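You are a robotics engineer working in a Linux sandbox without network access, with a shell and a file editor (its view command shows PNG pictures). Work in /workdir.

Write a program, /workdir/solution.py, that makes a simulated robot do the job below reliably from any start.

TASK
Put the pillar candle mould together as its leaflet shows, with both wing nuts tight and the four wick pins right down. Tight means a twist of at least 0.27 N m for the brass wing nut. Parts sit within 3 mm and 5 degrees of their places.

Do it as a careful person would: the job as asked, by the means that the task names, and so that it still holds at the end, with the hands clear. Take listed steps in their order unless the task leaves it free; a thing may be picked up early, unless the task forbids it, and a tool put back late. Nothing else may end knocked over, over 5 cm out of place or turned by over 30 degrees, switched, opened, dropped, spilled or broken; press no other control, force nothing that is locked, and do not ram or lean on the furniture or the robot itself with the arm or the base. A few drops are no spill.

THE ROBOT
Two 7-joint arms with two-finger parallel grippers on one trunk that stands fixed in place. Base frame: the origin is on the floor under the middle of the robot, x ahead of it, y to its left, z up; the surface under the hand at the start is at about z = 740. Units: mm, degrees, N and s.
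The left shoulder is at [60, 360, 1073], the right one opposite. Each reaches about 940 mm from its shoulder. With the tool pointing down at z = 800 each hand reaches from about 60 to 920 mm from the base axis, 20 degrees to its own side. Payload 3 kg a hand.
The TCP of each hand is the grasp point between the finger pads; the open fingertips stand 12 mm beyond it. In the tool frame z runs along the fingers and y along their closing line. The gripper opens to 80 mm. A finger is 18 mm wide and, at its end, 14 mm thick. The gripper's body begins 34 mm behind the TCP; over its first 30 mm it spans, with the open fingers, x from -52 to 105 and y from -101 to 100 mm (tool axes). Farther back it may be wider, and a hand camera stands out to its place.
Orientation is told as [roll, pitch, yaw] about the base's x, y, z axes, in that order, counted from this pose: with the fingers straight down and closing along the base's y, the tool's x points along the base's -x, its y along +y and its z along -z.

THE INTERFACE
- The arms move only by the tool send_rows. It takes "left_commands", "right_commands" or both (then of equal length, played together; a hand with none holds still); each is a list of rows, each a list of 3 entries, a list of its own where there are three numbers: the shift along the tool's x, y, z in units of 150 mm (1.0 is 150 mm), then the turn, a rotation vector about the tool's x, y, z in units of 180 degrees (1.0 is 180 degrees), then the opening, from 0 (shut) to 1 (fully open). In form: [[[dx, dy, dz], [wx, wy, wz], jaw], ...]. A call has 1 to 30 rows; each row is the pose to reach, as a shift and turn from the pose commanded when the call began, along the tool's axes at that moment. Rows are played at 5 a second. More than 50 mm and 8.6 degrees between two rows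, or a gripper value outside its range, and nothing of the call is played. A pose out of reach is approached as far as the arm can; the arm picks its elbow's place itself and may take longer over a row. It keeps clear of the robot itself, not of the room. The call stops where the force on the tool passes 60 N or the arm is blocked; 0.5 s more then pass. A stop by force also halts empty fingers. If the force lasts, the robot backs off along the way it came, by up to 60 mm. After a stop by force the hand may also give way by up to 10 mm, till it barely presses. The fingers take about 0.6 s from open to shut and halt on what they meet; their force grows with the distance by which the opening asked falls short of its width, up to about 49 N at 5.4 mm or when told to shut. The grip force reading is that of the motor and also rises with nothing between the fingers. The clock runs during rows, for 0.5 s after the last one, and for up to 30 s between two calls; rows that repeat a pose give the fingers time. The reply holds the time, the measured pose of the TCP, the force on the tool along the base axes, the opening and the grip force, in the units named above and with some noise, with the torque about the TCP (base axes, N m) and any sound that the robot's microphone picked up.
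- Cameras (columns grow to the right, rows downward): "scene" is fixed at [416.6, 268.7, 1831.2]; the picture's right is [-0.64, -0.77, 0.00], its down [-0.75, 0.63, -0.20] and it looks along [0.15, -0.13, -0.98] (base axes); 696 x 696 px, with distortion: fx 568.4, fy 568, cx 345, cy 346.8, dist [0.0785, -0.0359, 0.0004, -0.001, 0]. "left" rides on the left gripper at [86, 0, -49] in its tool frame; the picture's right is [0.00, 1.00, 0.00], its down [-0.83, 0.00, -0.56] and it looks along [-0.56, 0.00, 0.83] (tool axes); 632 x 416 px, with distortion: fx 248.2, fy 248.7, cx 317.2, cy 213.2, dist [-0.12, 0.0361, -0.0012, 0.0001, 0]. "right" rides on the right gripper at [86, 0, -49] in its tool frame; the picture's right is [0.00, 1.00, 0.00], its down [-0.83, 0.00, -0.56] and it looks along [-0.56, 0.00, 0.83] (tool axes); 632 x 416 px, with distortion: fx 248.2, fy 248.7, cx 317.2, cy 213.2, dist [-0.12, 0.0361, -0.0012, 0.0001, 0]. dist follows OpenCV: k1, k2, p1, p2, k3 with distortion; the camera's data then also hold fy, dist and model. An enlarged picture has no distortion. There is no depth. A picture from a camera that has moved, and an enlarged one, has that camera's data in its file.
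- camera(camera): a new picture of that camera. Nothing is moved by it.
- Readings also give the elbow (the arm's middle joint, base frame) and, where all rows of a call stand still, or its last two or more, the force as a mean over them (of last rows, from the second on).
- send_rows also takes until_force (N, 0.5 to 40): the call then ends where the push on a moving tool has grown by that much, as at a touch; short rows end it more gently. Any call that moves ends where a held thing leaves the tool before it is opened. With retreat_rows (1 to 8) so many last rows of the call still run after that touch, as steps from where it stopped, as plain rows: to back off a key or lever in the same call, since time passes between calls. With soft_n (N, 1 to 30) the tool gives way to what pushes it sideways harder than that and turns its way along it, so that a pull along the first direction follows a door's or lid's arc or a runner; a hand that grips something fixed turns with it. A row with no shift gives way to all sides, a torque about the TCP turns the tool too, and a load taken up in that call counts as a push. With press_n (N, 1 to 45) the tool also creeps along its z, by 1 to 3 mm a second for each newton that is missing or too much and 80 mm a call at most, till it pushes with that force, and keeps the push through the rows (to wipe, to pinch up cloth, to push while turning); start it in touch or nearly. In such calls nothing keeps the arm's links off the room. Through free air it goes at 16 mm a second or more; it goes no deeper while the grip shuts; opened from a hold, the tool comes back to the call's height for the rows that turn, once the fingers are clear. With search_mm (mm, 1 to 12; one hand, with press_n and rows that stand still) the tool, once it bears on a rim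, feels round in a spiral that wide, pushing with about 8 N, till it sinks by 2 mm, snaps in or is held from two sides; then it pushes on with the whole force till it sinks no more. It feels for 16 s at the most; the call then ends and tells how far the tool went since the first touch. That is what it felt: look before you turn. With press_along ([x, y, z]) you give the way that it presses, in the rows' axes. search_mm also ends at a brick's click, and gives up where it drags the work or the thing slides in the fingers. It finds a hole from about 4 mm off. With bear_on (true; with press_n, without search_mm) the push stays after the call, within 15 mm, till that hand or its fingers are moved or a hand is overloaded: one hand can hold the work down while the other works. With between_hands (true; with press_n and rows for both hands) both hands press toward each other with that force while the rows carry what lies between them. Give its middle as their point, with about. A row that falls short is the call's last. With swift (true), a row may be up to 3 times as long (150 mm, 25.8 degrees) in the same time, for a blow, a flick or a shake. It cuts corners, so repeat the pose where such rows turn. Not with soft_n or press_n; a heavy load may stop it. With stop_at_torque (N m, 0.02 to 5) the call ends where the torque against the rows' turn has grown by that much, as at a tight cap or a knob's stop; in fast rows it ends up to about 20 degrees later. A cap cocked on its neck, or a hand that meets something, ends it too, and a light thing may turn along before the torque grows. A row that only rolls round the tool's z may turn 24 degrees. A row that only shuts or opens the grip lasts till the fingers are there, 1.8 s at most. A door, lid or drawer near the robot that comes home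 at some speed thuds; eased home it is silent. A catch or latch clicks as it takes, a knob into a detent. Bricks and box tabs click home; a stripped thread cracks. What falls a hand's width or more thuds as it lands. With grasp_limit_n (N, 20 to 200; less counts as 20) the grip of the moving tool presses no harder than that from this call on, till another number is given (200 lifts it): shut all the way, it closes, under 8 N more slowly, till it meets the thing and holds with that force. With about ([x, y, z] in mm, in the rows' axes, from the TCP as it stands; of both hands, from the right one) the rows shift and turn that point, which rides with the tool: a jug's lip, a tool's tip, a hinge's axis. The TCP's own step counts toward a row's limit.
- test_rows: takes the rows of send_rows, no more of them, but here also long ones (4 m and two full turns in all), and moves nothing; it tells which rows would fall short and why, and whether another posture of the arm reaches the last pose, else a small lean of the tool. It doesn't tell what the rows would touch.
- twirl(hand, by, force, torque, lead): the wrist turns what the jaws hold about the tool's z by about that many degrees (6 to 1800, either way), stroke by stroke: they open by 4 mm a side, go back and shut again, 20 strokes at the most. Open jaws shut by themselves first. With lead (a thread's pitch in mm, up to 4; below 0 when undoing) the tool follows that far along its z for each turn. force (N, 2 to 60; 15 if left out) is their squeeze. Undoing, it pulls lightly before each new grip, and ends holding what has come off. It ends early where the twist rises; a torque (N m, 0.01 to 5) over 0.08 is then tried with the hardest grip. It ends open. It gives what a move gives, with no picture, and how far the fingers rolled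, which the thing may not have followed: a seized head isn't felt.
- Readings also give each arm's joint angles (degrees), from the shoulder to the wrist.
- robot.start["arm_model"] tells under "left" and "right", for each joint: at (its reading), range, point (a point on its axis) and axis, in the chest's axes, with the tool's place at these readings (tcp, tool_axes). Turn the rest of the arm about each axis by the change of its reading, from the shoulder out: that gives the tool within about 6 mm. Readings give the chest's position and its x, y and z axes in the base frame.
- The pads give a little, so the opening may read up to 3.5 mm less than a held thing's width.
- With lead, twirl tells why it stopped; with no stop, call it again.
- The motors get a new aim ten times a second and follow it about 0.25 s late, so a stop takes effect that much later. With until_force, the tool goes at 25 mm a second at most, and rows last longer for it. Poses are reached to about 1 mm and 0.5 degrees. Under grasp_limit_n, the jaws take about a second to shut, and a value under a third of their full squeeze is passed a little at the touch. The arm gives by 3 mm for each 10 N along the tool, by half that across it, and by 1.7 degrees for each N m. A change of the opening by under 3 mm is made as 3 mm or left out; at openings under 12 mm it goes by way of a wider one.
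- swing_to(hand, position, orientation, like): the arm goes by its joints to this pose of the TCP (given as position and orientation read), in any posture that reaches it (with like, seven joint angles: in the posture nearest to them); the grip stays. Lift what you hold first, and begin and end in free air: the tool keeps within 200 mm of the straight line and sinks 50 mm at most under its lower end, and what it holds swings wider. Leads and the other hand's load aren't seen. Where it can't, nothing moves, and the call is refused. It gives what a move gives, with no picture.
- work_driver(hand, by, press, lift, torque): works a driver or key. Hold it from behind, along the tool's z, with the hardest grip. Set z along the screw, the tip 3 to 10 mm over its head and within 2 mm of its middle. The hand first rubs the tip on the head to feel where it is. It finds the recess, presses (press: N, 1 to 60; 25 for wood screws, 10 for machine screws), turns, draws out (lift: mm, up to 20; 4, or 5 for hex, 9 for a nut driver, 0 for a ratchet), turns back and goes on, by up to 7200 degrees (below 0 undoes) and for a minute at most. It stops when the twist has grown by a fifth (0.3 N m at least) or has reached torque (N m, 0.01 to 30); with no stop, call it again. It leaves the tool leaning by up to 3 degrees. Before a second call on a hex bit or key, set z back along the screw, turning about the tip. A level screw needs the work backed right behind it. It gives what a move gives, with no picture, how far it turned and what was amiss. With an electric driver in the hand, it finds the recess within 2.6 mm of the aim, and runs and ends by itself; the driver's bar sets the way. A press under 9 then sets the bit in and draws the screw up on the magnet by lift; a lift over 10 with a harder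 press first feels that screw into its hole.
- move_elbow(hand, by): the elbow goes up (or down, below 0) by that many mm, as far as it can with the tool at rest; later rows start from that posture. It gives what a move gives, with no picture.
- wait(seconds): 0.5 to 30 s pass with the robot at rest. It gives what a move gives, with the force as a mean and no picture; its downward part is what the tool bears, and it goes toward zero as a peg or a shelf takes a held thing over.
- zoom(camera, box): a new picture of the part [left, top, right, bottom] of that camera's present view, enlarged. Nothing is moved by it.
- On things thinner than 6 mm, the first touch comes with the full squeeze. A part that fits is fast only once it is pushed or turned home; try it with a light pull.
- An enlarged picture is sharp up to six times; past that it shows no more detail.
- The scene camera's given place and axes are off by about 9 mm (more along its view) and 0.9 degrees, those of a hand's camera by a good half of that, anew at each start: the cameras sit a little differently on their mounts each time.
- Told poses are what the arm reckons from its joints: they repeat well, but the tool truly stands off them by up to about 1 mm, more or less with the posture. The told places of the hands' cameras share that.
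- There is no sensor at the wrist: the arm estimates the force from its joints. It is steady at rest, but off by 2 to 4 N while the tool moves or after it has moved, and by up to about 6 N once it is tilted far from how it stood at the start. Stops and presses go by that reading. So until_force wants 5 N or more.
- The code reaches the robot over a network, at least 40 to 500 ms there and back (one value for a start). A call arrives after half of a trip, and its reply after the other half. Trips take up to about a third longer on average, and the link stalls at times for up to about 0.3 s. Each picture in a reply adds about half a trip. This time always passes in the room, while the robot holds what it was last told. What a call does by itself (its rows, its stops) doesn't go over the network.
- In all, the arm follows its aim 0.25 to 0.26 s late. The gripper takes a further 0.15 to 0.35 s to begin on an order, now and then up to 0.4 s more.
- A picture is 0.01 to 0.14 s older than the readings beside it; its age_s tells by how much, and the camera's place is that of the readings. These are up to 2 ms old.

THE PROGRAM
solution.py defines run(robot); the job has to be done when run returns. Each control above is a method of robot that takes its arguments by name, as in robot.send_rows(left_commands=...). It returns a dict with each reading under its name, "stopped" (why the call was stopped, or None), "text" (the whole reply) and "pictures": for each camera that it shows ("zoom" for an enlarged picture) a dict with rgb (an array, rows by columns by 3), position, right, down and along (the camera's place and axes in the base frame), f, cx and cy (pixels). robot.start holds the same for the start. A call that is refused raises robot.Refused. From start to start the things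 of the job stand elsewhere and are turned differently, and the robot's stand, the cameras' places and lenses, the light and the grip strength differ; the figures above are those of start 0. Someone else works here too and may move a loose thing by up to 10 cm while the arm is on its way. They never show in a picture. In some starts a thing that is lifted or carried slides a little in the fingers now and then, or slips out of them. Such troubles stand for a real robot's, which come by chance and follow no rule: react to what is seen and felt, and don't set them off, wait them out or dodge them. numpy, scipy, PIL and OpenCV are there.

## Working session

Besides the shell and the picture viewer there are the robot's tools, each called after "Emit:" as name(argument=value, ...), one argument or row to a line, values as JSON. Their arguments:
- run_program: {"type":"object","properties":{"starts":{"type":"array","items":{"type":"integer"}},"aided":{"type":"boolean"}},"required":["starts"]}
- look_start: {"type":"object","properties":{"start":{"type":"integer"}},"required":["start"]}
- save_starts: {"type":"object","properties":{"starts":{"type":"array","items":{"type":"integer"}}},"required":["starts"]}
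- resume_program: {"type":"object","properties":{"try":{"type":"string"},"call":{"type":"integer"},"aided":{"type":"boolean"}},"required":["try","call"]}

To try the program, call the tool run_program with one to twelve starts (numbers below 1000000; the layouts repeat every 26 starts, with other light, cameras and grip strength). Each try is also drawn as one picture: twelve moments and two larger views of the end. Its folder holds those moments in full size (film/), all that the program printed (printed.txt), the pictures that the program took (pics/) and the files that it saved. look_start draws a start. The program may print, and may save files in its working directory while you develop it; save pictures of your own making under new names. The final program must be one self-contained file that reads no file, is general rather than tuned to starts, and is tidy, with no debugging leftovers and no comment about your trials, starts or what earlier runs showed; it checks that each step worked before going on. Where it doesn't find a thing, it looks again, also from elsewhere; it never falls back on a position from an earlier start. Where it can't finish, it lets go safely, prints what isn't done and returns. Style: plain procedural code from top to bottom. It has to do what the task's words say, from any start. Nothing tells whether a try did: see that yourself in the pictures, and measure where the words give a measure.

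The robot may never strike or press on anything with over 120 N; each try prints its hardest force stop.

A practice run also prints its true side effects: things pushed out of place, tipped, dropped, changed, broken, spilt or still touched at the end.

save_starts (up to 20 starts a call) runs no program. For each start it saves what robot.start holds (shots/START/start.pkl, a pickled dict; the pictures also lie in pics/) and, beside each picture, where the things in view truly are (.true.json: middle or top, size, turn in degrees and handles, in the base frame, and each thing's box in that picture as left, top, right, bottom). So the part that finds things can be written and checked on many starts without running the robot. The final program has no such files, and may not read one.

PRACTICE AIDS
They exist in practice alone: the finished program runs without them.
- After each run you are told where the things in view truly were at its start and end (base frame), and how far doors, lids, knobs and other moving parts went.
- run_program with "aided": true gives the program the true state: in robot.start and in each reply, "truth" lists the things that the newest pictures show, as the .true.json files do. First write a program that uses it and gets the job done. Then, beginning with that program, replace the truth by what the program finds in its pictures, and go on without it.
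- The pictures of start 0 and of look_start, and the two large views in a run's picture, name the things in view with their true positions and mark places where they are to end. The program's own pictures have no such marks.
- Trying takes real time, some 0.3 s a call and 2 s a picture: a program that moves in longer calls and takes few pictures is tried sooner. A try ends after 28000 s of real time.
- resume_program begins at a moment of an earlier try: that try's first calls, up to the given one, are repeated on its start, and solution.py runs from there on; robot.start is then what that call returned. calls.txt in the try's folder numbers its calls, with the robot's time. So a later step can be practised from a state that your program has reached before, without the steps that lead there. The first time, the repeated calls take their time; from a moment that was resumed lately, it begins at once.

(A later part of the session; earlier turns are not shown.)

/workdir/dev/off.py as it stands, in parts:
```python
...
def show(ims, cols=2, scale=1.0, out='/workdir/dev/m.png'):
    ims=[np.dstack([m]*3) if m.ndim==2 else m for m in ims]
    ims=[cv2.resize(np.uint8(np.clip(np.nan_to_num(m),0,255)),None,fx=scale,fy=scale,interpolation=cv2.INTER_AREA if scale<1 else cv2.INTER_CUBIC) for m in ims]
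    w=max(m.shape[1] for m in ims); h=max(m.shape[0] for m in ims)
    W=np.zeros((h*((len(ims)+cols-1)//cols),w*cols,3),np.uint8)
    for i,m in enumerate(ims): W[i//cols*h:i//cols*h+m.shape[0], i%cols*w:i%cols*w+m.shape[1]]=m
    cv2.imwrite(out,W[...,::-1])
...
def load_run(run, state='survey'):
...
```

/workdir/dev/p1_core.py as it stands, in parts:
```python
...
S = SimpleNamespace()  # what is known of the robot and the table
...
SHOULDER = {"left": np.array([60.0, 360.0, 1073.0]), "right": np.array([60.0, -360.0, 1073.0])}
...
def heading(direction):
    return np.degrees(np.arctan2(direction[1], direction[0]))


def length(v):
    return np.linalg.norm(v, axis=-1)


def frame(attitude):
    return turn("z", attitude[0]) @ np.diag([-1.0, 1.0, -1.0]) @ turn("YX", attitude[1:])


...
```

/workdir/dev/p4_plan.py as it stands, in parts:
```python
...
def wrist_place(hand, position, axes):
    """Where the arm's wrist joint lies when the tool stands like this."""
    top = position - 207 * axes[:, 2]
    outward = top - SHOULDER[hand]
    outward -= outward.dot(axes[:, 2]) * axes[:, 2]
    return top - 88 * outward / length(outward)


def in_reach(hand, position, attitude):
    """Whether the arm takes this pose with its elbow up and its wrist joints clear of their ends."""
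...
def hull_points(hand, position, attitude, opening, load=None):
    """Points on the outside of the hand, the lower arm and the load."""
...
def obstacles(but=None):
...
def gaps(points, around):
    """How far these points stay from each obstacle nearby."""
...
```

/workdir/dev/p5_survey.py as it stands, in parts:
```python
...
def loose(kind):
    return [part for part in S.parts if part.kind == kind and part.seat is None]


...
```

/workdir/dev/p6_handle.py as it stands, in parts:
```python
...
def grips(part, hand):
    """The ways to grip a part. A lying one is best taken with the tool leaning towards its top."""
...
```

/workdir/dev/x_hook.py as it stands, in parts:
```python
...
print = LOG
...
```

```bash
cd /workdir; cat > dev/lg.sh <<'E'
#!/bin/sh
# lg.sh run [pattern] : condensed log
grep -v '^    [lr] ' /workdir/runs/$1/log.txt | grep -E "${2:-.}" | sed 's/  */ /g; s/\[ /[/g; s/ \]/]/g; s/\([0-9]\.[0-9][0-9]\)[0-9]*/\1/g' | cut -c1-${3:-150}
E
chmod +x dev/lg.sh; dev/lg.sh 036_start10 . 220 | head -120
```

```text
SCORE stand 0.84
SCORE plug [(1.0, [929.0, 413.0]), (1.0, [498.0, 126.0]), (1.0, [549.0, 310.0]), (0.99, [578.0, 410.0])]
SCORE tube [(1.0, [436.0, 301.0]), (1.0, [706.0, 446.0]), (1.0, [772.0, 304.0]), (1.0, [785.0, 395.0])]
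SCORE nut [(1.0, [509.0, 230.0]), (1.0, [579.0, -6.0]), (0.61, [525.0, -137.0])]
SCORE guide [(0.99, [807.0, -82.0]), (0.98, [735.0, -87.0]), (0.97, [852.0, -180.0]), (0.8, [605.0, -244.0])]
SCORE pin [(0.88, [666.0, -121.0]), (0.84, [538.0, -145.0]), (0.84, [577.0, -138.0]), (0.84, [619.0, -126.0]), (0.5, [441.0, 319.0])]
SCORE plate 0.76 [807. 113. 759.6]
calibrate_right 
 fit stand v17 q0.98 n246 d[3.7 2.01 1.94] r[0.13 -0.51 -0.31]
 fit stand v18 q0.92 n250 d[3.83 2.14 2.5] r[0.23 -0.7 -0.29]
 fit stand v19 q0.98 n210 d[-3.44 0.44 2.53] r[0.37 -0.16 -0.23]
 fit stand v20 q0.90 n260 d[-3.73 0.37 2.3] r[0.3 -0.18 -0.11]
search nut@[508.53 230.47 747.6]
examine nut@[508.53 230.47 747.6] [508.53 230.47 747.6]
 recognise nut v[21, 22] at [508.53 230.47 747.6]
EXAMINE nut 0.86 [504.78 239.89 755.37] 90.49
search nut@[579.21 -6.21 747.6]
examine nut@[579.21 -6.21 747.6] [579.21 -6.21 747.6]
 recognise nut v[23, 24] at [579.21 -6.21 747.6]
EXAMINE nut 0.91 [572.48 -3.76 754.98] 89.14
STATE plug t122.1
=== plug -81.0 t122.1 T83
pick plug@[578.43 410.42 747.6]
 fit plug v25 q0.89 n149 d[-0.04 2.3 0.16] r[0.02 0.04 0.46]
 fit plug v26 q0.93 n81 d[0.67 -0.07 -0.63] r[-0.25 -0.91 -0.08]
insert plug@[577.78 413.02 748.39] -81.0 -111.63
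 fit plug v27 q0.94 n78 d[1. 0.32 -0.19] r[0.13 1.16 0.01]
 fit stand v27 q0.70 n123 d[-0.03 0.03 0.] r[-0. -0. 0.]
ARM [-0.03 0.03 0.] 0.70
REST plug 0.29 [0.6 0.3 1.8]
 fit plug v28 q0.91 n139 d[0.5 -0.12 -0.02] r[0.32 -0.18 0.02]
=== plug -27.0 t148.7 T109
pick plug@[497.77 126.04 747.6]
 fit plug v29 q0.95 n146 d[-0.24 -0.89 0.03] r[0.06 -0.03 1.02]
 fit plug v30 q0.85 n78 d[0.94 0.09 -0.65] r[-0.14 -0.03 0.16]
insert plug@[497.78 126.05 748.29] -27.0 -110.38
 fit plug v31 q0.90 n78 d[0.81 -0.01 -0.14] r[-0.06 0.02 0.18]
 fit stand v31 q0.82 n97 d[-0.06 0.23 -0.] r[-0. -0. 0.]
ARM [-0.06 0.23 -0.] 0.82
REST plug 2.01 [-0.1 1.7 2.]
 fit plug v32 q0.72 n110 d[-0.29 -1.24 0.25] r[0.19 0.15 -0.05]
=== plug 27.0 t169.2 T129
pick plug@[548.72 309.94 747.6]
 fit plug v33 q0.97 n147 d[0.56 1.91 -0.04] r[0.06 -0.04 0.29]
 fit plug v34 q0.91 n79 d[0.85 0.1 -0.46] r[-0.27 0.28 -0.12]
insert plug@[549.32 312.81 748.03] 27.0 -96.90
 fit plug v35 q0.91 n78 d[0.81 0.09 -0.2] r[0.12 -0.06 -0.33]
 fit stand v35 q0.90 n61 d[-0.21 -0.37 -0.] r[0. -0. 0.]
ARM [-0.21 -0.37 -0.] 0.90
REST plug 0.05 [-0.4 -1. 3.4]
 fit plug v36 q0.87 n135 d[-0.14 -0.26 -0.04] r[0.27 -0.12 0.15]
=== plug 81.0 t192.8 T148
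pick plug@[929.14 413.19 747.6]
Setback: there is no room to grip the plug
clear_hand left
clear_hand right
audit 
look_at_mould 
 fit stand v37 q0.97 n346 d[0.14 0.45 -0.02] r[0. -0. 0.07]
 fit stand v37 q0.97 n345 d[0. 0. -0.02] r[0. -0. -0.]
 fit plug v37 q0.72 n94 d[1.01 -0.47 0.17] r[0.49 0.18 -0.06]
 fit plug v37 q0.72 n94 d[0.23 -1.03 -0.17] r[0.59 0.15 -0.03]
 fit plug v37 q0.84 n87 d[0.97 -0.85 0.04] r[0.51 0.05 -0.]
search plug@[929.14 413.19 747.6]
examine plug@[929.14 413.19 747.6] [929.14 413.19 747.6]
 recognise plug v[39, 40] at [929.14 413.19 747.6]
EXAMINE plug 0.94 [935.37 415.12 749.35] 0.90
=== plug 81.0 t222.5 T168
pick plug@[935.37 415.12 749.35]
Setback: there is no room to grip the plug
clear_hand left
clear_hand right
audit 
look_at_mould 
 fit stand v41 q0.97 n348 d[-0.28 -0.2 -0.02] r[0. -0. -0.05]
 fit stand v41 q0.97 n347 d[0. 0.02 -0.02] r[0. -0. 0.]
 fit plug v41 q0.69 n91 d[1.13 -0.4 0.19] r[0.54 0.28 -0.07]
 fit plug v41 q0.70 n93 d[0.65 -0.65 -0.2] r[0.58 0.28 -0.03]
 fit plug v41 q0.88 n89 d[0.84 -0.89 0.] r[0.55 0.16 -0.]
search plug@[935.37 415.12 749.35]
examine plug@[935.37 415.12 749.35] [935.52 414.96 746.99]
 recognise plug v[] at [935.52 414.96 746.99]
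EXAMINE plug 0.0 [935.52 414.96 745.99] 0.0
examine plug@[935.37 415.12 749.35] [928.57 413.83 747.6]
 recognise plug v[48, 49] at [928.57 413.83 747.6]
EXAMINE plug 0.94 [935.65 414.97 748.64] 0.81
=== plug 81.0 t272.7 T201
pick plug@[935.65 414.97 748.64]
Setback: there is no room to grip the plug
clear_hand left
clear_hand right
audit 
look_at_mould 
 fit stand v50 q0.97 n346 d[-0.02 0.09 -0.02] r[0. -0. 0.01]
 fit stand v50 q0.97 n346 d[0. -0.01 -0.02] r[0. -0. -0.]
 fit plug v50 q0.71 n89 d[1.12 -0.45 0.14] r[0.53 0.15 -0.08]
 fit plug v50 q0.71 n96 d[0.34 -0.96 -0.19] r[0.57 0.16 -0.02]
 fit plug v50 q0.84 n90 d[0.9 -0.9 -0.05] r[0.47 0.18 -0.02]
search plug@[935.65 414.97 748.64]
examine plug@[935.65 414.97 748.64] [935.77 414.81 747.31]
 recognise plug v[] at [935.77 414.81 747.31]
EXAMINE plug 0.0 [935.77 414.81 746.31] 0.0
examine plug@[935.65 414.97 748.64] [929.6 413.95 747.6]
 recognise plug v[57, 58] at [929.6 413.95 747.6]
EXAMINE plug 0.91 [935.31 415.1 749.1] 0.82
=== plug 81.0 t322.0 T233
pick plug@[935.31 415.1 749.1]
Setback: there is no room to grip the plug
clear_hand left
clear_hand right
audit 
look_at_mould 
 fit stand v59 q0.98 n346 d[0.12 -0.01 -0.01] r[0. -0. -0.01]
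 fit stand v59 q0.98 n346 d[-0. -0. -0.01] r[0. -0. -0.]
 fit plug v59 q0.71 n93 d[1. -0.41 0.2] r[0.61 0.24 -0.09]
 fit plug v59 q0.71 n93 d[0.54 -0.69 -0.15] r[0.56 0.36 -0.02]
 fit plug v59 q0.85 n92 d[0.7 -0.85 0.01] r[0.49 -0.03 -0.03]
search plug@[935.31 415.1 749.1]
examine plug@[935.31 415.1 749.1] [935.45 414.96 746.77]
 recognise plug v[] at [935.45 414.96 746.77]
```

```bash
cd /workdir && for s in 1 2 4; do echo "##### $s"; dev/lg.sh 036_start$s 'SCORE|===|REST|PULL|TWIST|NUT|Setback|PRESS|set_down|While|Stopped|is not|Not done' 170 | awk '{printf "%s%s", (/^(===|SCORE|Setback)/?"\n":" | "), $0}' | cut -c1-1500 | head -36; done
```

```text
##### 1

SCORE stand 0.80
SCORE plug [(1.0, [453.0, 341.0]), (1.0, [612.0, 297.0]), (0.99, [911.0, 385.0]), (0.99, [518.0, 2.0])]
SCORE tube [(1.0, [369.0, 281.0]), (1.0, [550.0, 440.0]), (1.0, [691.0, 414.0]), (1.0, [736.0, 335.0])]
SCORE nut [(1.0, [448.0, 30.0]), (1.0, [537.0, 194.0]), (0.35, [589.0, -151.0])]
SCORE guide [(0.98, [460.0, 220.0]), (0.96, [519.0, -145.0]), (0.94, [855.0, -198.0]), (0.51, [760.0, -241.0])]
SCORE pin [(0.96, [636.0, -162.0]), (0.96, [596.0, -164.0]), (0.93, [679.0, -156.0]), (0.93, [727.0, -157.0]), (0.54, [691.0, -270.0])]
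SCORE plate 0.85 [759. 113. 750.8]
=== plug -81.0 t113.2 T86 | REST plug -0.06 [1. 0.2 -0.8]
=== plug -27.0 t134.3 T104 | REST plug 0.23 [-1.3 -0.6 -0.2]
=== plug 27.0 t155.4 T122 | REST plug 1.99 [2.6 -0.7 1.1]
=== plug 81.0 t177.1 T142
Setback: the arm stopped on its way: fell short
Setback: the arm stopped on its way: fell short
=== plug 81.0 t227.8 T174 | set_down plug@[907.8 387.84 739.36] | REST plug 0.05 [0.1 0.9 -1.3]
=== tube -81.0 t274.3 T217 | REST tube 3.66 [-0.9 -0.6 1.] | REST tube 3.51 [-0.4 0.5 1.] | REST tube 1.79 [-0.5 1.8 -1.6]
=== tube -27.0 t305.4 T250 | REST tube 0.50 [-0.5 -0.2 0.1]
=== tube 27.0 t326.2 T269 | REST tube 2.87 [0.1 0.5 1.8]
=== tube 81.0 t345.9 T287 | REST tube 0.44 [0. 0.1 -0.9]
=== plate 0.0 t367.2 T309 | REST plate 2.04 [-1.8 1.2 -1.8]
=== nut -128.0 t392.0 T333 | set_down nut@[442.48 37.22 747.18] | REST nut -0.26 [0.9 -0.3 0.6] | PULL [0. 0. 0.] [-3.1 0.7 -2.2] | NUT [-0.39 0.09 7.24] -96.10 | NUT [-0.45 0.16 6.44] -126.50 | NUT [-0.62 0.04 5.86] -126.37 | NUT [-0.63 0.37 5.17] -126.25 | NUT [-0.58 -0. 4.43] -126.47 | NUT [-0.63 0.01 3.99] -126.20 | NUT [-0.56 0.31 3.22] -127.09 | NUT [-0.6 0.18 2.7] -126.54 | NUT [-0.65 0.22 1.95] -126.29 | NUT [-0.47 0.02 1.28] -126.29 | NUT [-0.53 0.04 0.64] -125.66 | NUT [-0.61 0.22 0.09] -125.92 | NUT [-0.63 0.07 -0.53] -126.00 | NUT [-0.44 0.01 -0.89] -125.32 | NUT [-0.52 0.04 -1.66] -125.68 | NUT [-0.46 0.03 -2.27] -125.48 | NUT [-0.08 0.11 -2.65] -126.00 | TWIST 0.75 [-34.36 0.14 0.3] None | TWIST 1.59 [-34.8 0.3 0.4] None
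Setback: the plate is out of its place
=== nut -128.0 t760.1 T995
Setback: the nut is not seen on its rod
=== nut -128.0 t785.1 T1009
Setback: the nut is not seen on its rod | A nut is not in its place.
=== nut -128.0 t819.5 T1030
Setback: the nut is not seen on its rod | A nut is not in its place.
=== nut -128.0 t852.8 T1051
Setback: the nut is not seen on its rod | A nut is not in its place.
=== nut -128.0 t888.2 T1073 | set_down nut@[547.17 197.04 746.54] | REST nut 1.39 [-1.7 -0.6 1.6]
Setback: the arm stopped on its way: stopped in row 8 (left hand): the held thing left the tool; the commanded pose is now the measured one | A plate is not in its place.
Setback: the arm stopped on its way: fell short | A tube is not in its place. | A tube is not in its place.
Setback: the arm stopped on its way: fell short | Stopped: the arm stopped on its way: fell short | Not done: tube, tube, plate, nut, nut, guide, guide, guide, guide, pin, pin, pin, pin
##### 2

SCORE stand 0.90
SCORE plug [(1.0, [367.0, 231.0]), (1.0, [375.0, 458.0]), (1.0, [444.0, 202.0]), (1.0, [738.0, 487.0])]
SCORE tube [(1.0, [518.0, 391.0]), (1.0, [609.0, 386.0]), (1.0, [697.0, 380.0]), (0.95, [815.0, 447.0]), (0.17, [734.0, 150.0])]
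SCORE nut [(1.0, [438.0, 92.0]), (1.0, [538.0, 324.0]), (0.6, [734.0, -154.0])]
SCORE guide [(0.98, [486.0, -124.0]), (0.93, [565.0, 63.0]), (0.92, [768.0, -11.0]), (0.87, [629.0, -54.0])]
SCORE pin [(0.97, [781.0, -144.0]), (0.96, [818.0, -119.0]), (0.92, [746.0, -164.0]), (0.65, [861.0, -97.0]), (0.53, [684.0, 491.0])]
SCORE plate 0.80 [751. 189. 742.4]
=== plug -81.0 t119.2 T86 | REST plug 0.26 [0.5 0. -0.6]
=== plug -27.0 t145.2 T109 | REST plug -0.20 [1.6 0.1 -0.1]
=== plug 27.0 t167.8 T129 | REST plug -0.15 [2. 1.7 1.]
=== plug 81.0 t195.3 T152 | REST plug -0.34 [0.6 0.9 1.2]
=== tube -81.0 t219.4 T174 | REST tube 2.46 [-0.4 0.7 -0.1]
=== tube -27.0 t241.2 T193 | REST tube 0.43 [-0.1 -0.4 1.1]
=== tube 27.0 t262.1 T212 | REST tube 0.37 [1.2 -0.2 0.8]
=== tube 81.0 t286.3 T235 | REST tube 0.09 [-0.5 -0.1 1.8]
=== plate 0.0 t308.5 T256 | set_down plate@[750.11 191.2 743.89]
Setback: the arm stopped on its way: fell short | set_down plate@[461.26 -20.97 744.54] | While putting down: the arm stopped on its way: fell short
=== plate 0.0 t371.7 T301 | REST plate 1.03 [0.9 -0.2 -2.6]
=== nut -128.0 t396.0 T326 | set_down nut@[430.87 86.98 736.51] | REST nut 1.10 [0. 2.2 0.] | PULL [-0.1 0. 0.] [0.6 -0.6 -8.3] | NUT [-0.23 -1.02 7.56] -85.62 | NUT [-0.32 -0.92 6.94] -119.93 | NUT [-0.53 -0.55 6.34] -119.39 | NUT [-0.86 -0.6 5.75] -119.44 | NUT [-0.58 -0.75 5.05] -118.57 | NUT [-0.78 -0.67 4.45] -119.68 | NUT [-1.06 -0.51 3.91] -118.58 | NUT [-0.57 -0.55 3.03] -118.69 | NUT [-0.72 -0.55 2.43] -118.51 | NUT [-0.74 -0.26 1.91] -118.79 | NUT [-0.8 -0.58 1.32] -118.45 | NUT [-0.49 -0.53 0.46] -117.98 | NUT [-0.73 -0.02 -0.01] -117.53 | TWIST 0.19 [-42.88 0.2 0.] None | TWIST 0.59 [-44.95 0.2 0.] None | TWIST 0.31 [-47.31 0.16 0.04] None | TWIST 0.39 [-49.77 0.14 0.06] None | TWIST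 0.33 [-52.36 0.12 0.08] None | TWIST 0.55 [-54.56 0.07 0.09] None | TWIST 0.37 [-57.19 0.04 0.09] None | TWIST 0.31 [-59.66 -0.01 0.1] None
Setback: the stand turns with the nut
Setback: the stand is not where it was
Setback: the stand is not where it was
Setback: the stand is not where it was
Setback: the stand is not where it was
Setback: the stand is not where it was
Setback: the stand is not where it was
Setback: the stand is not where it was | Not done: nut, nut, guide, guide, guide, guide, pin, pin, pin, pin
##### 4

SCORE stand 0.86
SCORE plug [(1.0, [526.0, 439.0]), (1.0, [697.0, 376.0]), (1.0, [589.0, 268.0]), (1.0, [844.0, 271.0])]
SCORE tube [(1.0, [452.0, 297.0]), (1.0, [494.0, 200.0]), (0.99, [775.0, 328.0]), (0.96, [860.0, 355.0])]
SCORE nut [(1.0, [588.0, 155.0]), (1.0, [651.0, -132.0]), (0.36, [607.0, -223.0])]
SCORE guide [(0.97, [565.0, 3.0]), (0.96, [774.0, -168.0]), (0.96, [455.0, -126.0]), (0.93, [846.0, -195.0])]
SCORE pin [(0.93, [611.0, -236.0]), (0.64, [649.0, -248.0]), (0.62, [693.0, -257.0]), (0.58, [539.0, 434.0]), (0.55, [736.0, -267.0])]
SCORE plate 0.82 [795. 73. 757.8]
=== plug -81.0 t122.0 T88 | REST plug 1.42 [-1.5 -0.4 -0.2]
=== plug -27.0 t150.0 T115 | REST plug -0.66 [0. 0.4 -1.1]
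=== plug 27.0 t178.0 T142 | REST plug -0.09 [-1.8 -0.1 1.]
=== plug 81.0 t207.3 T168 | set_down plug@[525.29 442.13 747.27] | REST plug 0.19 [-0.7 -0.8 -1.7]
=== tube -81.0 t252.2 T211 | REST tube 0.20 [0.6 -1.8 1.5]
=== tube -27.0 t274.5 T230 | REST tube 0.50 [-0.3 1.9 2.2]
=== tube 27.0 t295.1 T250 | REST tube 0.65 [-1.9 1.1 3.6]
=== tube 81.0 t315.2 T271 | REST tube 0.31 [-3.4 2.2 0.5]
=== plate 0.0 t342.3 T298 | REST plate 0.57 [-1.2 -0.8 -4.6]
=== nut -128.0 t368.6 T325 | set_down nut@[597.28 158.37 753.2] | set_down nut@[485.27 125.1 752.58] | set_down nut@[484.57 124.15 750.51] | REST nut 0.16 [-0.8 -0.2 -0.1] | PULL [0. 0. 0.] [-1.9 2.3 -3.1] | NUT [-0.91 0.47 6.9] 85.48 | NUT [-0.85 0.15 6.29] -129.31 | NUT [-1.05 0.25 5.55] -127.18 | NUT [-0.91 0.22 5.08] -125.53 | NUT [-0.99 0.23 4.33] -125.53 | NUT [-0.8 0.22 3.8] -127.28 | NUT [-0.75 0.36 3.47] -128.42 | NUT [-0.93 0.24 2.71] -125.55 | NUT [-1.02 0.32 2.05] -128.17 | NUT [-0.99 0.51 1.29] -126.05 | NUT [-0.77 0.15 0.55] -128.39 | NUT [-0.96 0.2 -0.04] -124.73
Setback: the arm stopped on its way: stopped in row 2 (left hand): the held thing left the tool; the commanded pose is now the measured one
=== nut -128.0 t658.5 T737 | NUT [-0.46 0.04 0.29] -43.43
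Setback: the arm stopped on its way: stopped in row 1 (left hand): the held thing left the tool; the commanded pose is now the measured one
=== nut -128.0 t689.1 T763 | NUT [-0.58 0.19 0.19] -43.32 | TWIST 1.17 [-87.7 0.1 0.1] None
Setback: the arm stopped on its way: stopped in row 2 (left hand): the held thing left the tool; the commanded pose is now the measured one
=== nut -128.0 t722.0 T798 | NUT [-0.36 0.2 0.33] -43.47 | TWIST 1.04 [-88.64 -0.2 -0.1] None
Setback: the arm stopped on its way: stopped in row 2 (left hand): the held thing left the tool; the commanded pose is now the measured one
=== nut -128.0 t754.2 T835 | NUT [-0.58 0.25 0.49] -43.39
Setback: the arm stopped on its way: stopped in row 1 (left hand): the held thing left the tool; the commanded pose is now the measured one
=== nut -128.0 t783.4 T860 | NUT [-0.84 0.43 0.08] -43.37 | TWIST 1.09 [-90. -0.02 0.48] None
Setback: the arm stopped on its way: stopped in row 2 (left hand): the held thing left the tool; the commanded pose is now the measured one
=== nut -128.0 t817.0 T898 | NUT [-0.47 0.15 0.15] -43.44 | TWIST 1.09 [-88.14 -0.14 -0.1] None
Setback: the arm stopped on its way: stopped in row 2 (left hand): the held thing left the tool; the commanded pose is now the measured one
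=== nut -128.0 t850.6 T939 | NUT [-0.54 0.19 0.12] -43.50 | TWIST 0.87 [-88.32 0.06 0.1] None
Setback: the arm stopped on its way: stopped in row 2 (left hand): the held thing left the tool; the commanded pose is now the measured one | Not done: nut, nut, guide, guide, guide, guide, pin, pin, pin, pin
```

```bash
cd /workdir && cat > dev/ll.sh <<'E'
#!/bin/sh
# ll.sh run pattern before after [nth] : raw log around a match
n=$(grep -n -E "$2" /workdir/runs/$1/log.txt | sed -n "${5:-1}p" | cut -d: -f1)
sed -n "$((n-$3)),$((n+$4))p" /workdir/runs/$1/log.txt | sed 's/  */ /g; s/\[ /[/g; s/ \]/]/g; s/\([0-9]\.[0-9][0-9]\)[0-9]*/\1/g; s/stopped in row/STOP/; s/ (left hand)//; s/ c[0-9]* / /' | cut -c1-${6:-200}
E
chmod +x dev/ll.sh; dev/ll.sh 036_start2 'NUT' 0 8 3; echo ...; dev/ll.sh 036_start2 'TWIST' 16 16; echo; dev/ll.sh 036_start4 'Setback' 9 0;  echo; dev/ll.sh 036_start1 'TWIST' 7 12
```

```text
NUT [-0.53 -0.55 6.34] -119.39
 l 10r e[0.04 -0.19 -0.08] p[636.2 308.4 880.2] a[40.6 -0. 0.1] F[0.5 -0.5 0.9] Tz0.02 o18.2 g0.1 q[-20 23 25 121 -15 39 56] E51 t504.8 T459 
 l 7r e[0. -0.12 0.36] p[636. 308.4 855.1] a[40.4 0. 0.1] F[0.2 0.7 1.5] Tz0.18 o18.2 g0.1 q[-19 26 24 120 -17 36 57] E54 t506.9 T460 {'until_force': 10} 
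 l 10r e[-0.2 0.53 -0.29] p[635.8 309. 854.6] a[-155.2 0. 0.3] F[0.6 0.5 0.1] Tz0.03 o18.2 g0.0 q[-49 41 56 117 -48 47 -118] E158 t509.6 T469 {'stop_at_torque': 0.45} 
 l 2r e[-0.42 -0.08 0.03] p[635.5 308.6 854.8] a[-146.8 -0. 0.3] F[0. -0.7 0.6] Tz-0.13 o18.2 g0.1 q[-48 40 55 118 -46 47 -111] E153 t510.8 T469 
 l 2r e[-0.4 -0.12 0.46] p[635.6 308.4 880.2] a[-146.9 0. 0.3] F[0.6 -0.5 0.2] Tz-0.06 o18.2 g0.1 q[-51 38 59 118 -45 49 -112] E152 t511.9 T470 
 fit nut v79 q0.88 n44 d[-0.86 -0.6 0.03] r[0.1 0.01 -3.3]
NUT [-0.86 -0.6 5.75] -119.44
 l 10r e[0.26 0.13 0.47] p[636.1 308.6 880.4] a[40.7 0.1 0.1] F[0. 0.1 0.4] Tz0.0 o18.2 g0.0 q[-21 23 27 120 -16 39 56] E53 t515.0 T472 
...
 fit nut v87 q0.90 n46 d[-0.49 -0.53 -0.23] r[0.06 -0. -1.84]
NUT [-0.49 -0.53 0.46] -117.98
 l 10r e[0.18 -0.17 0.39] p[636.1 308.5 875.1] a[42. 0.1 0.] F[1. 0. 0.2] Tz-0.09 o18.2 g0.1 q[-28 25 34 120 -22 39 62] E72 t611.3 T648 
 l 7r e[-0.1 0.48 -0.16] p[635.9 309. 848.7] a[41.8 0.1 0.] F[1.4 0.4 1.3] Tz-0.08 o18.2 g0.1 q[-26 28 31 120 -24 37 63] E76 t613.4 T649 {'until_force': 10} 
 l 21r e[0.54 -0.71 0.] p[636.5 308. 848.8] a[-36.6 -0. -0.2] F[3.3 -2.1 -1.4] Tz-0.04 o18.4 g0.4 q[-40 35 46 119 -39 41 -5] E122 t620.9 T666 {'stop_at_torque': 0.3} 
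 l 21r e[-0.43 -1.12 -0.2] p[635.6 307.5 848.6] a[-115.4 -0.2 0.] F[0.6 -4.8 -0.6] Tz-0.09 o18.6 g1.8 q[-50 43 58 117 -51 48 -77] E169 t625.8 T684 {'stop_at_torque': 0.3} 
 l 11r e[-0.36 -0.31 -0.2] p[635.6 308.4 848.6] a[-155.3 0.2 0.3] F[1.3 -4.7 -0.6] Tz0.0 o18.7 g2.1 q[-54 48 62 117 -57 52 -114] E188 t629.9 T698 {'stop_at_torque': 0.3} 
 l 2r e[0.69 0.61 -0.32] p[636.5 309.2 848.4] a[-147.5 0.1 0.3] F[0.3 0.5 -0.6] Tz-0.06 o18.2 g0.0 q[-53 47 61 117 -56 51 -107] E183 t631.0 T700 
 l 2r e[0.2 0.08 0.54] p[636.2 308.6 874.4] a[-147.2 0.1 -0.1] F[-0.4 1.5 0.4] Tz-0.13 o18.2 g0.0 q[-55 45 64 117 -53 53 -108] E180 t632.2 T701 
 fit nut v88 q0.84 n45 d[-0.73 -0.02 -0.01] r[0.04 0.03 -1.35]
NUT [-0.73 -0.02 -0.01] -117.53
 l 10r e[0.12 0.85 0.72] p[636.2 309.4 874.8] a[42.7 0.3 0.] F[0.3 0.5 -0.6] Tz-0.13 o18.2 g0.0 q[-30 26 35 120 -23 40 63] E76 t635.3 T703 
 l 7r e[-0.1 0.18 -0.69] p[635.9 308.7 847.7] a[42.5 0.3 0.] F[0.7 -0.4 0.] Tz0.09 o18.2 g0.0 q[-28 29 33 120 -25 37 64] E81 t637.4 T704 {'until_force': 10} 
 l 21r e[-0.36 0.01 -0.11] p[635.6 308.6 848.] a[-36.3 0.2 -0.1] F[0.4 0.4 -1.] Tz-0.04 o18.4 g0.6 q[-41 35 46 119 -39 42 -5] E123 t644.0 T717 {'stop_at_torque': 0.3} 
 l 21r e[-0.01 0.11 -0.1] p[635.9 308.7 848.] a[-40.5 0.2 0.] F[0.3 0.9 -0.6] Tz0.01 o18.2 g0.0 q[-41 35 47 118 -39 42 -9] E125 t645.2 T721 {'stop_at_torque': 0.3} STOP 3: the torque grew by the amoun
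 l 2r e[-0.1 0. 0.] p[635.8 308.7 848.] a[-42.7 0.2 0.] F[1.5 0.3 -0.3] Tz0.29 o18.2 g0.6 q[-41 35 47 118 -39 42 -11] E126 t646.4 T724 
TWIST 0.19 [-42.88 0.2 0.] None
 l 2r e[0.14 0. 0.] p[636. 308.7 848.] a[-44.3 0.2 0.] F[0.5 0. 0.5] Tz0.69 o18.2 g1.0 q[-41 36 47 118 -40 42 -12] E127 t649.2 T734 
TWIST 0.59 [-44.95 0.2 0.] None
 l 2r e[0.28 -0.3 0.] p[636.2 308.4 848.] a[-47.1 0.1 0.1] F[0.6 0. 1.] Tz0.43 o18.4 g0.6 q[-42 36 48 118 -40 42 -15] E129 t652.0 T743 
TWIST 0.31 [-47.31 0.16 0.04] None
 l 2r e[0.37 -0.48 0.1] p[636.4 308.1 848.1] a[-49.7 0.1 0.1] F[1.2 -0.2 -0.1] Tz0.51 o18.6 g1.5 q[-42 36 48 118 -40 43 -17] E130 t654.8 T753 
TWIST 0.39 [-49.77 0.14 0.06] None
 l 2r e[-0.18 -0.09 0.06] p[636. 308.3 848.1] a[-52.5 0.1 0.1] F[2. -1.9 0.] Tz0.43 o18.6 g2.2 q[-42 36 48 118 -41 43 -20] E132 t657.7 T761 
TWIST 0.33 [-52.36 0.12 0.08] None
 l 2r e[0.19 0.05 0.04] p[636.3 308.4 848.1] a[-54.1 0. 0.1] F[1. -0.9 0.5] Tz0.66 o18.6 g2.5 q[-43 36 48 118 -41 43 -21] E133 t660.5 T770 
TWIST 0.55 [-54.56 0.07 0.09] None
 l 2r e[-0.38 -0.47 0.22] p[635.8 307.9 848.3] a[-57.4 0. 0.1] F[1. -2.9 -0.5] Tz0.47 o18.7 g2.1 q[-43 37 49 118 -41 43 -24] E133 t663.4 T779 
TWIST 0.37 [-57.19 0.04 0.09] None
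 l 2r e[-0.53 -0.28 0.13] p[635.5 307.9 848.3] a[-59.6 -0.1 0.1] F[2.1 -2.1 -1.4] Tz0.42 o18.7 g2.2 q[-43 37 49 118 -42 43 -26] E135 t666.2 T788 
TWIST 0.31 [-59.66 -0.01 0.1] None
Setback: the stand turns with the nut
clear_hand left

 l 2r e[0.41 -0.28 0.08] p[703.7 189.3 864.1] a[-156.9 0.1 -0.3] F[-1.7 0.4 1.3] Tz-0.05 o19.8 g0.1 q[-29 51 53 97 -48 57 -114] E147 t623.8 T685 
 l 2r e[-0. -0.09 -0.05] p[703.5 189.4 889.3] a[-157. 0.1 -0.3] F[-0.9 0.5 -1.3] Tz-0.11 o19.8 g0.0 q[-30 49 55 97 -46 58 -115] E145 t624.9 T686 
 fit nut v93 q0.89 n51 d[-0.96 0.2 -0.04] r[0.14 -0.06 1.13]
NUT [-0.96 0.2 -0.04] -124.73
 l 10r e[-0.1 0.15 -0.23] p[703.4 189.6 889.1] a[35.5 0.1 -0.2] F[-1.9 -0.7 -0.7] Tz-0.1 o19.8 g0.1 q[-6 35 24 99 -18 49 61] E57 t627.7 T688 
 l 7r e[-0. -0.49 -0.26] p[703.5 189. 863.5] a[35.4 0.1 -0.2] F[-0.1 0. 1.7] Tz-0.03 o19.8 g0.1 q[-5 37 23 99 -19 47 61] E58 t629.7 T689 {'until_force': 10} 
 l 21r e[-0.2 0.61 -0.15] p[703.3 189.9 863.5] a[-43.1 -0.2 -0.2] F[-1.1 2.4 0.] Tz-0.09 o20.1 g1.2 q[-17 41 36 99 -31 49 -9] E96 t636.1 T703 {'stop_at_torque': 0.3} 
 l 21r e[0.03 0.52 -0.23] p[703.5 189.9 863.4] a[-85.2 0. 0.] F[-2.7 0.6 0.9] Tz0.4 o20.5 g16.1 q[-22 45 43 98 -38 52 -48] E117 t640.4 T719 {'stop_at_torque': 0.3} STOP 12: the torque grew by the amou
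 l 2r e[0.2 -0.1 0.] p[703.7 189.8 863.4] a[-85. -0.2 0.2] F[-2.3 0.5 0.3] Tz1.63 o19.8 g34.5 q[-22 45 44 98 -38 52 -48] E117 t641.0 T721 STOP 2: the held thing left the tool; the commanded p 
Setback: the arm stopped on its way: STOP 2: the held thing left the tool; the commanded pose is now the measured one

 l 2r e[-0.07 0.38 0.17] p[658.1 193.2 879.7] a[-157.7 -0. -0.1] F[0.5 -1.9 1.4] Tz-0.11 o19.6 g0.1 q[-33 42 53 108 -43 51 -115] E143 t712.5 T935 
 fit nut v94 q0.92 n48 d[-0.08 0.11 -2.65] r[0.02 -0.01 0.6]
NUT [-0.08 0.11 -2.65] -126.00
 l 10r e[0.06 0.23 -0.5] p[658.2 193.2 879.1] a[34. 0. 0.2] F[-1.6 -1.8 1.2] Tz0.02 o19.6 g0.1 q[-4 28 20 111 -14 42 58] E46 t715.4 T938 
 l 7r e[-0.37 -0.02 0.05] p[657.8 192.8 854.2] a[33.8 0. 0.2] F[-0.5 -0.6 0.9] Tz-0.04 o19.6 g0.1 q[-3 31 19 111 -15 40 59] E49 t717.4 T939 {'until_force': 10} 
 l 21r e[0.68 0.19 0.33] p[658.7 193. 854.5] a[-32.3 0.1 0.3] F[-1.1 -1.8 -0.8] Tz0.29 o19.9 g1.1 q[-14 34 31 110 -25 42 0] E82 t725.5 T960 {'stop_at_torque': 0.3} STOP 18: the torque grew by the amou
 l 2r e[0.1 0. -0.1] p[658.8 193. 854.4] a[-33.7 0.2 0.3] F[-1.8 -1.9 -0.2] Tz0.71 o19.9 g1.1 q[-14 34 32 110 -25 42 -1] E82 t726.5 T963 
TWIST 0.75 [-34.36 0.14 0.3] None
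 l 2r e[0.06 0. -0.06] p[658.8 193. 854.4] a[-34.8 0.3 0.4] F[-1.6 -0.8 0.6] Tz1.58 o19.9 g1.4 q[-15 34 32 110 -25 43 -2] E83 t729.1 T971 
TWIST 1.59 [-34.8 0.3 0.4] None
 l 2r e[-0.1 -0.1 0.1] p[658.7 192.9 854.5] a[-29.2 -0.1 0.] F[-1.6 -0.6 0.3] Tz0.06 o19.6 g0.1 q[-13 34 31 110 -25 42 2] E79 t731.7 T978 
 l 2r e[-0.17 -0.32 -0.35] p[658. 192.5 878.8] a[-29.4 -0.1 0.] F[0.2 -0.2 -1.4] Tz-0.03 o19.6 g0.0 q[-14 31 32 110 -23 44 1] E76 t732.8 T979 
look_at_mould 
 l 3r e[-0.1 -0.19 0.14] p[658. 192.5 928.9] a[-29.3 -0.3 0.] F[-0.1 -0.3 -0.1] Tz-0.08 o80.1 g0.0 q[-16 26 34 110 -19 49 -1] E67 t734.5 T980 
 l 5r e[-0.45 0.32 -0.06] p[648.1 65.5 928.7] a[-4.6 0.1 0.] F[-1.4 -0.6 2.4] Tz0.01 o80.1 g0.0 q[-1 31 31 100 -20 53 34] E67 t736.3 T981 
 l 21r e[-0.13 0.4 0.14] p[648.4 65.6 928.9] a[-160.7 0.3 0.] F[-1.6 0.5 -1.3] Tz-0.19 o80.1 g0.0 q[-20 43 56 99 -41 60 -109] E137 t741.3 T984 
 l 4r e[-0.05 0.12 -0.06] p[648.5 65.3 928.7] a[-184.3 -0.2 -0.1] F[-1.4 -0.5 0.2] Tz-0.01 o80.1 g0.0 q[-22 46 59 98 -44 62 -132] E146 t742.7 T984 
 fit stand v95 q0.95 n145 d[-0.4 -0.22 -0.03] r[-0. -0. 0.08]
 fit stand v95 q0.95 n145 d[0.01 0.01 -0.03] r[-0. -0. -0.]
 fit plate v95 q0.30 n191 d[-3.79 0.6 -0.16] r[-0.08 0.18 -0.08]
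```

```bash
cd /workdir; dev/ll.sh 036_start1 'Setback' 6 22; echo; dev/ll.sh 036_start2 '=== plate' 0 26; echo;  dev/lg.sh 036_start4 'pick|set_down|EXAM' | tail -22
```

```text
 l 3r e[-0.62 0.52 -0.3] p[646.9 39.1 891.4] a[-97.9 0. -0.2] F[0.5 -1.4 -1.8] Tz-0.04 o60.2 g0.1 q[-3 39 37 98 -29 52 -51] E90 t178.6 T143 
 l 2r e[-0.62 0.42 -0.5] p[646.9 39. 891.2] a[-97.9 0. -0.2] F[0.6 -1.4 -1.8] Tz-0.03 o60.2 g0.0 q[-3 39 37 98 -29 52 -51] E90 t179.7 T144 
 l 10r e[-0.28 0.66 -1.2] p[829.4 382.9 890.5] a[-143. -0.2 0.2] F[0. 1.2 -0.4] Tz-0.04 o60.2 g0.2 q[-23 59 37 61 -33 68 -131] E65 t182.4 T145 
 l 5r e[-0.18 0.16 0.] p[829.5 382.4 891.7] a[-143.03 29.8 -0.3] F[-0.6 0.4 1.3] Tz-0.13 o60.2 g0.0 q[-20 45 25 87 -60 37 -103] E56 t184.0 T146 
 l 3r e[-0.36 -0.79 -0.5] p[910.9 383.8 891.2] a[-143.13 30. -0.37] F[-3.8 -1. 0.2] Tz-0.2 o60.2 g0.1 q[-13 63 25 57 -55 46 -115] E31 t185.3 T146 
 l 3r e[2.04 -1.29 37.6] p[913.3 383.3 864.9] a[-141.9 32.45 -6.45] F[-25.6 -2.5 40.8] Tz-1.86 o60.2 g0.2 q[-16 64 25 61 -57 34 -112] E46 t186.5 T147 
Setback: the arm stopped on its way: fell short
clear_hand left
 l 3r e[-0.5 0.6 -0.6] p[913. 385.3 863.6] a[-141.77 32.31 -6.25] F[-24.5 0.1 40.3] Tz-1.72 o68.2 g0.1 q[-16 64 25 61 -56 34 -112] E46 t189.0 T149 
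 l 4r e[1.8 -2.1 -36.5] p[915.3 382.6 872.3] a[-143.33 30. -0.3] F[-4.8 2.2 0.6] Tz-0.35 o68.2 g0.0 q[-12 66 24 54 -54 46 -116] E25 t190.4 T150 
Setback: the arm stopped on its way: fell short
clear_hand left
 l 3r e[0. 0.3 0.1] p[915.3 382.9 872.5] a[-143.61 30. -0.07] F[-4.4 2.6 0.4] Tz-0.39 o76.3 g0.0 q[-12 66 24 54 -54 46 -116] E26 t193.1 T151 
 l 3r e[0.2 -0.5 -1.6] p[915.5 382.1 907.2] a[-143.58 29.9 0.23] F[-0.7 1.8 -2.] Tz-0.22 o76.3 g0.0 q[-12 62 24 54 -52 48 -117] E25 t194.4 T152 
clear_hand right
 r 3r e[0. 0. 0.] p[378.1 -519.3 1101.4] a[-0.3 0.2 0.] F[0.7 1.6 -1.3] Tz-0.09 o80.1 g0.1 q[-39 -36 11 148 7 68 -32] E43 t196.8 T154 
 r 2r e[0. 0. 0.1] p[378.1 -519.3 1101.5] a[-0.3 0.2 0.] F[0.7 1.4 -1.3] Tz-0.11 o80.1 g0.0 q[-39 -36 11 148 7 68 -32] E43 t197.8 T154 
audit 
look_at_mould 
 l 2r e[0.32 -0.2 -0.1] p[915.7 382.2 928.7] a[-143.58 29.9 0.23] F[-2.6 1.4 -1.7] Tz-0.18 o80.1 g0.0 q[-12 61 25 55 -52 50 -118] E25 t199.3 T155 
 l 3r e[0.16 -0.16 -0.5] p[829.9 380. 928.3] a[-143.5 30. 0.] F[-1.4 -1.4 -1.7] Tz0.12 o80.1 g0.0 q[-21 42 27 87 -58 39 -105] E55 t200.7 T156 
 l 5r e[0.16 0.34 -0.] p[829.9 380.5 928.8] a[-143.5 -0.1 0.1] F[-1.4 -0.5 2.4] Tz-0.04 o80.1 g0.0 q[-22 57 37 60 -32 71 -132] E62 t202.3 T156 
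 l 10r e[-0.06 -0.42 -0.] p[648.6 64.7 928.8] a[-184.1 0.2 0.1] F[0. 0.7 0.8] Tz0.02 o80.1 g0.0 q[-17 41 52 99 -37 58 -135] E123 t205.1 T158 
 l 21r e[0.15 -0.1 -0.] p[648.8 65. 928.8] a[-27.8 -0.1 0.1] F[0.1 1. 0.2] Tz0.06 o80.1 g0.0 q[3 30 25 100 -16 52 8] E53 t210.1 T160 
 l 4r e[0.54 -0.12 -0.7] p[649.2 65. 928.1] a[-4.3 0.3 0.] F[-1.2 -0.9 2.1] Tz0.04 o80.1 g0.0 q[7 29 21 100 -13 52 30] E45 t211.5 T162 
 fit stand v37 q0.98 n359 d[-0.1 0.08 -0.02] r[-0. 0. -0.]
 fit stand v37 q0.98 n360 d[0. -0.01 -0.02] r[-0. 0. 0.]
 fit plug v37 q0.75 n94 d[1.25 0.02 0.23] r[0.34 0.18 -0.05]
 fit plug v37 q0.80 n94 d[-0.83 -0.6 -0.07] r[0.41 0.13 -0.02]

=== plate 0.0 t308.5 T256
pick plate@[751. 189. 742.4]
 l 21r e[0.31 -0.04 -0.2] p[710.8 154.7 873.3] a[-83.5 6. 0.1] F[-0.1 -0.5 0.9] Tz0.07 o40.6 g0.2 q[6 39 14 92 -18 53 -54] E30 t313.9 T258 
 l 13r e[0.2 0.4 -0.6] p[751.2 189.4 872.9] a[-177.9 10.1 0.1] F[0.4 0.1 -1.1] Tz0.02 o40.6 g0.1 q[-11 42 29 95 -34 41 -143] E76 t317.2 T260 
 l 3r e[-0.2 -0.4 -0.1] p[750.8 188.6 825.3] a[-177.9 9.9 0.] F[0.4 0.3 -1.5] Tz0.01 o40.6 g0.0 q[-9 47 27 93 -36 37 -141] E77 t318.5 T260 
 fit plate v57 q0.89 n237 d[-1.99 1.54 0.19] r[0.01 0. -0.73]
 l 2r e[-0.31 -0.44 0.11] p[748.7 190.1 780.7] a[-178.8 9.9 0.1] F[1. 0.5 -0.9] Tz-0.08 o40.6 g0.0 q[-8 51 24 92 -39 34 -140] E78 t320.0 T262 
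 l 5r e[-0.21 0.06 -0.49] p[748.8 190.6 755.1] a[-178.8 9.9 0.1] F[0.9 1.7 0.3] Tz0.12 o40.6 g0.0 q[-7 54 23 91 -40 32 -140] E78 t322.0 T263 {'until_force': 10} 
 l 3r e[-0.03 0.14 -0.29] p[748.9 190.7 755.1] a[-178.8 9.9 0.1] F[1.4 1.7 0.5] Tz0.12 o29.1 g53.0 q[-7 54 23 91 -40 32 -140] E78 t323.7 T265 
 fit plate v58 q0.89 n188 d[1.32 -0.47 -1.09] r[0.17 -0.34 0.15]
set_down plate@[750.11 191.2 743.89]
 l 4r e[-0.33 0.44 -0.75] p[748.6 191. 877.1] a[-178.8 9.9 0.1] F[0.3 0.9 -3.2] Tz-0.02 o29.1 g53.0 q[-12 41 30 95 -33 41 -144] E77 t326.0 T268 
 l 9r e[-0.44 -0.49 0.55] p[458.4 -20.6 878.4] a[-178.6 14.9 0.09] F[-0.3 0. -2.5] Tz0.09 o29.1 g53.0 q[9 19 33 131 -45 29 -98] E56 t328.5 T269 
 l 4r e[0.36 -0.09 0.25] p[459.2 -20.2 758.1] a[-178.4 14.9 0.] F[0.9 1.6 -3.] Tz-0.09 o28.8 g53.2 q[20 36 19 124 -67 22 -79] E74 t330.0 T270 
 fit plate v59 q0.94 n194 d[0.84 0.26 -1.44] r[-0.22 -3.67 -0.19]
 l 5r e[1.12 -0.82 13.69] p[460.2 -20.7 757.3] a[-178.3 15. -0.19] F[-2. 6.4 29.7] Tz-0.07 o28.6 g53.2 q[20 36 19 123 -67 22 -79] E73 t332.2 T273 
Setback: the arm stopped on its way: fell short
clear_hand left
set_down plate@[461.26 -20.97 744.54]
 l 4r e[-0.4 -0.2 -13.3] p[459.8 -21. 864.2] a[-178.4 14.9 -0.09] F[-0.5 0.3 -2.6] Tz0.06 o28.6 g53.1 q[11 21 31 130 -48 28 -95] E60 t335.3 T276 
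While putting down: the arm stopped on its way: fell short
 l 4r e[-0.2 -0.6 19.2] p[459.6 -21.6 757.6] a[-178.4 14.9 -0.09] F[0.3 1.3 -1.2] Tz-0.12 o28.6 g53.1 q[20 36 19 123 -67 22 -79] E73 t340.7 T280 {'until_force': 8} STOP 3: the force on the tool change
 l 3r e[0.2 1.6 -0.1] p[459.8 -20. 757.5] a[-178.4 14.9 -0.19] F[0.5 0.8 0.5] Tz-0.15 o36.6 g0.1 q[20 36 19 124 -67 21 -79] E73 t342.4 T282 
 l 9r e[0.3 1.5 -0.6] p[459.9 -20.1 899.8] a[-178.4 14.9 -0.19] F[-0.5 -0.7 0.] Tz0.08 o36.6 g0.2 q[8 16 35 131 -41 30 -101] E49 t344.9 T283 
clear_hand right
 r 3r e[0. 0. -0.1] p[379.9 -520.2 1099.7] a[-0.1 -0. -0.2] F[-1.3 -1.7 -0.3] Tz-0.05 o80.0 g0.1 q[-40 -36 12 147 7 68 -33] E47 t347.4 T284 
 r 2r e[0.1 0. 0.] p[380. -520.2 1099.8] a[-0.1 -0. -0.2] F[-1.3 -1.7 -0.2] Tz-0.05 o80.0 g0.1 q[-40 -36 12 147 7 68 -33] E47 t348.6 T285 

EXAMINE nut 0.81 [642.2 -133.76 754.57] 90.25
pick plug@[589.02 267.68 745.8]
pick plug@[696.68 376.37 745.8]
pick plug@[843.73 270.61 745.8]
pick plug@[525.54 438.95 745.8]
set_down plug@[525.29 442.13 747.27]
pick plug@[620.44 339.91 745.8]
pick tube@[774.89 328.27 745.8]
pick tube@[451.92 296.71 745.8]
pick tube@[494.48 200.15 745.8]
pick tube@[859.85 355.14 745.8]
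pick plate@[795. 73. 757.8]
pick nut@[597.65 159.11 753.62]
set_down nut@[597.28 158.37 753.2]
EXAMINE nut 0.83 [485.27 125.68 752.72] 88.87
pick nut@[485.27 125.68 752.72]
set_down nut@[485.27 125.1 752.58]
EXAMINE nut 0.87 [485.31 125.64 753.19] 87.92
pick nut@[485.31 125.64 753.19]
set_down nut@[484.57 124.15 750.51]
EXAMINE nut 0.85 [479.55 120.41 745.85] 1.11
pick nut@[479.55 120.41 745.85]
```

```bash
cd /workdir/dev && python3 - <<'E'
exec(open('/workdir/dev/off.py').read())
V=load_run('036_start10','end'); S.setbacks=0
p=loose('plug')[0]
print(np.array(S.scenery).round(1)); print(S.bench[0], heading(S.bench[1][:,0]), S.bench_width)
ar=obstacles(p)
for h,pos,att,c in grips(p,'left'):
    if in_reach(h,pos,att):
        pts=hull_points(h,pos,att,59); g=[gaps(pts,o[None]) for o in ar]; g=[x[0] if len(x) else 999 for x in g]
        print(np.round(att), round(length(wrist_place(h,pos,frame(att))-SHOULDER[h])), np.argmin(g), round(float(min(g)),1), round(pts[:,2].min()-S.table,1))
show([V(2)[0].rgb,V(39)[0].rgb,V(32)[0].rgb,V(36)[0].rgb],2)
E
```

```text
[[ 933.   130.7   -0.    -1.   210.    72.     0.   882.6    1.8]
 [ 898.2 -609.8   -0.1   -1.   250.    72.     0.   882.6    1.8]
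 [ 973.1  820.2   -0.1   -1.   250.    72.     0.   882.6    1.8]
 [ 712.  -532.     1.    -0.1  300.   250.     0.   825.6    0. ]
 [ 781.3  790.2    1.    -0.1  300.   250.     0.   802.6    0. ]
 [ 599.8 -132.5   -1.    -0.2   90.    25.     0.   787.6    0. ]
 [ 807.   113.     0.    -1.    95.    38.     0.   752.6    0. ]
 [ 807.   186.     0.    -1.    22.    38.     0.   759.6    0. ]
 [ 807.    40.     0.    -1.    22.    38.     0.   759.6    0. ]]
[ 638.7 -215.7  747.6] -3.0000000000000004 732
[-181.   40.    0.] 707 0 -26.2 4.9
[-181.   48.    0.] 704 0 -21.8 5.1
[-171.   40.    0.] 707 0 -30.0 4.9
[-171.   48.    0.] 704 0 -30.1 5.1
[-161.   40.    0.] 709 0 -34.0 4.9
[-161.   48.    0.] 705 0 -34.8 5.1
[-151.   48.    0.] 707 0 -41.0 5.1
[-21. -48.   0.] 707 20 -2.8 -30.4
[-11. -40.   0.] 709 0 -12.5 -14.8
[-11. -48.   0.] 705 0 -8.2 -30.4
[ -1. -40.   0.] 707 0 -26.2 -14.8
[ -1. -48.   0.] 704 0 -21.8 -30.4
[  9. -40.   0.] 707 0 -30.0 -14.8
[  9. -48.   0.] 704 0 -30.1 -30.4
[ 19. -40.   0.] 709 0 -34.0 -14.8
[ 19. -48.   0.] 705 0 -34.8 -30.4
[ 29. -48.   0.] 707 0 -41.0 -30.4
```

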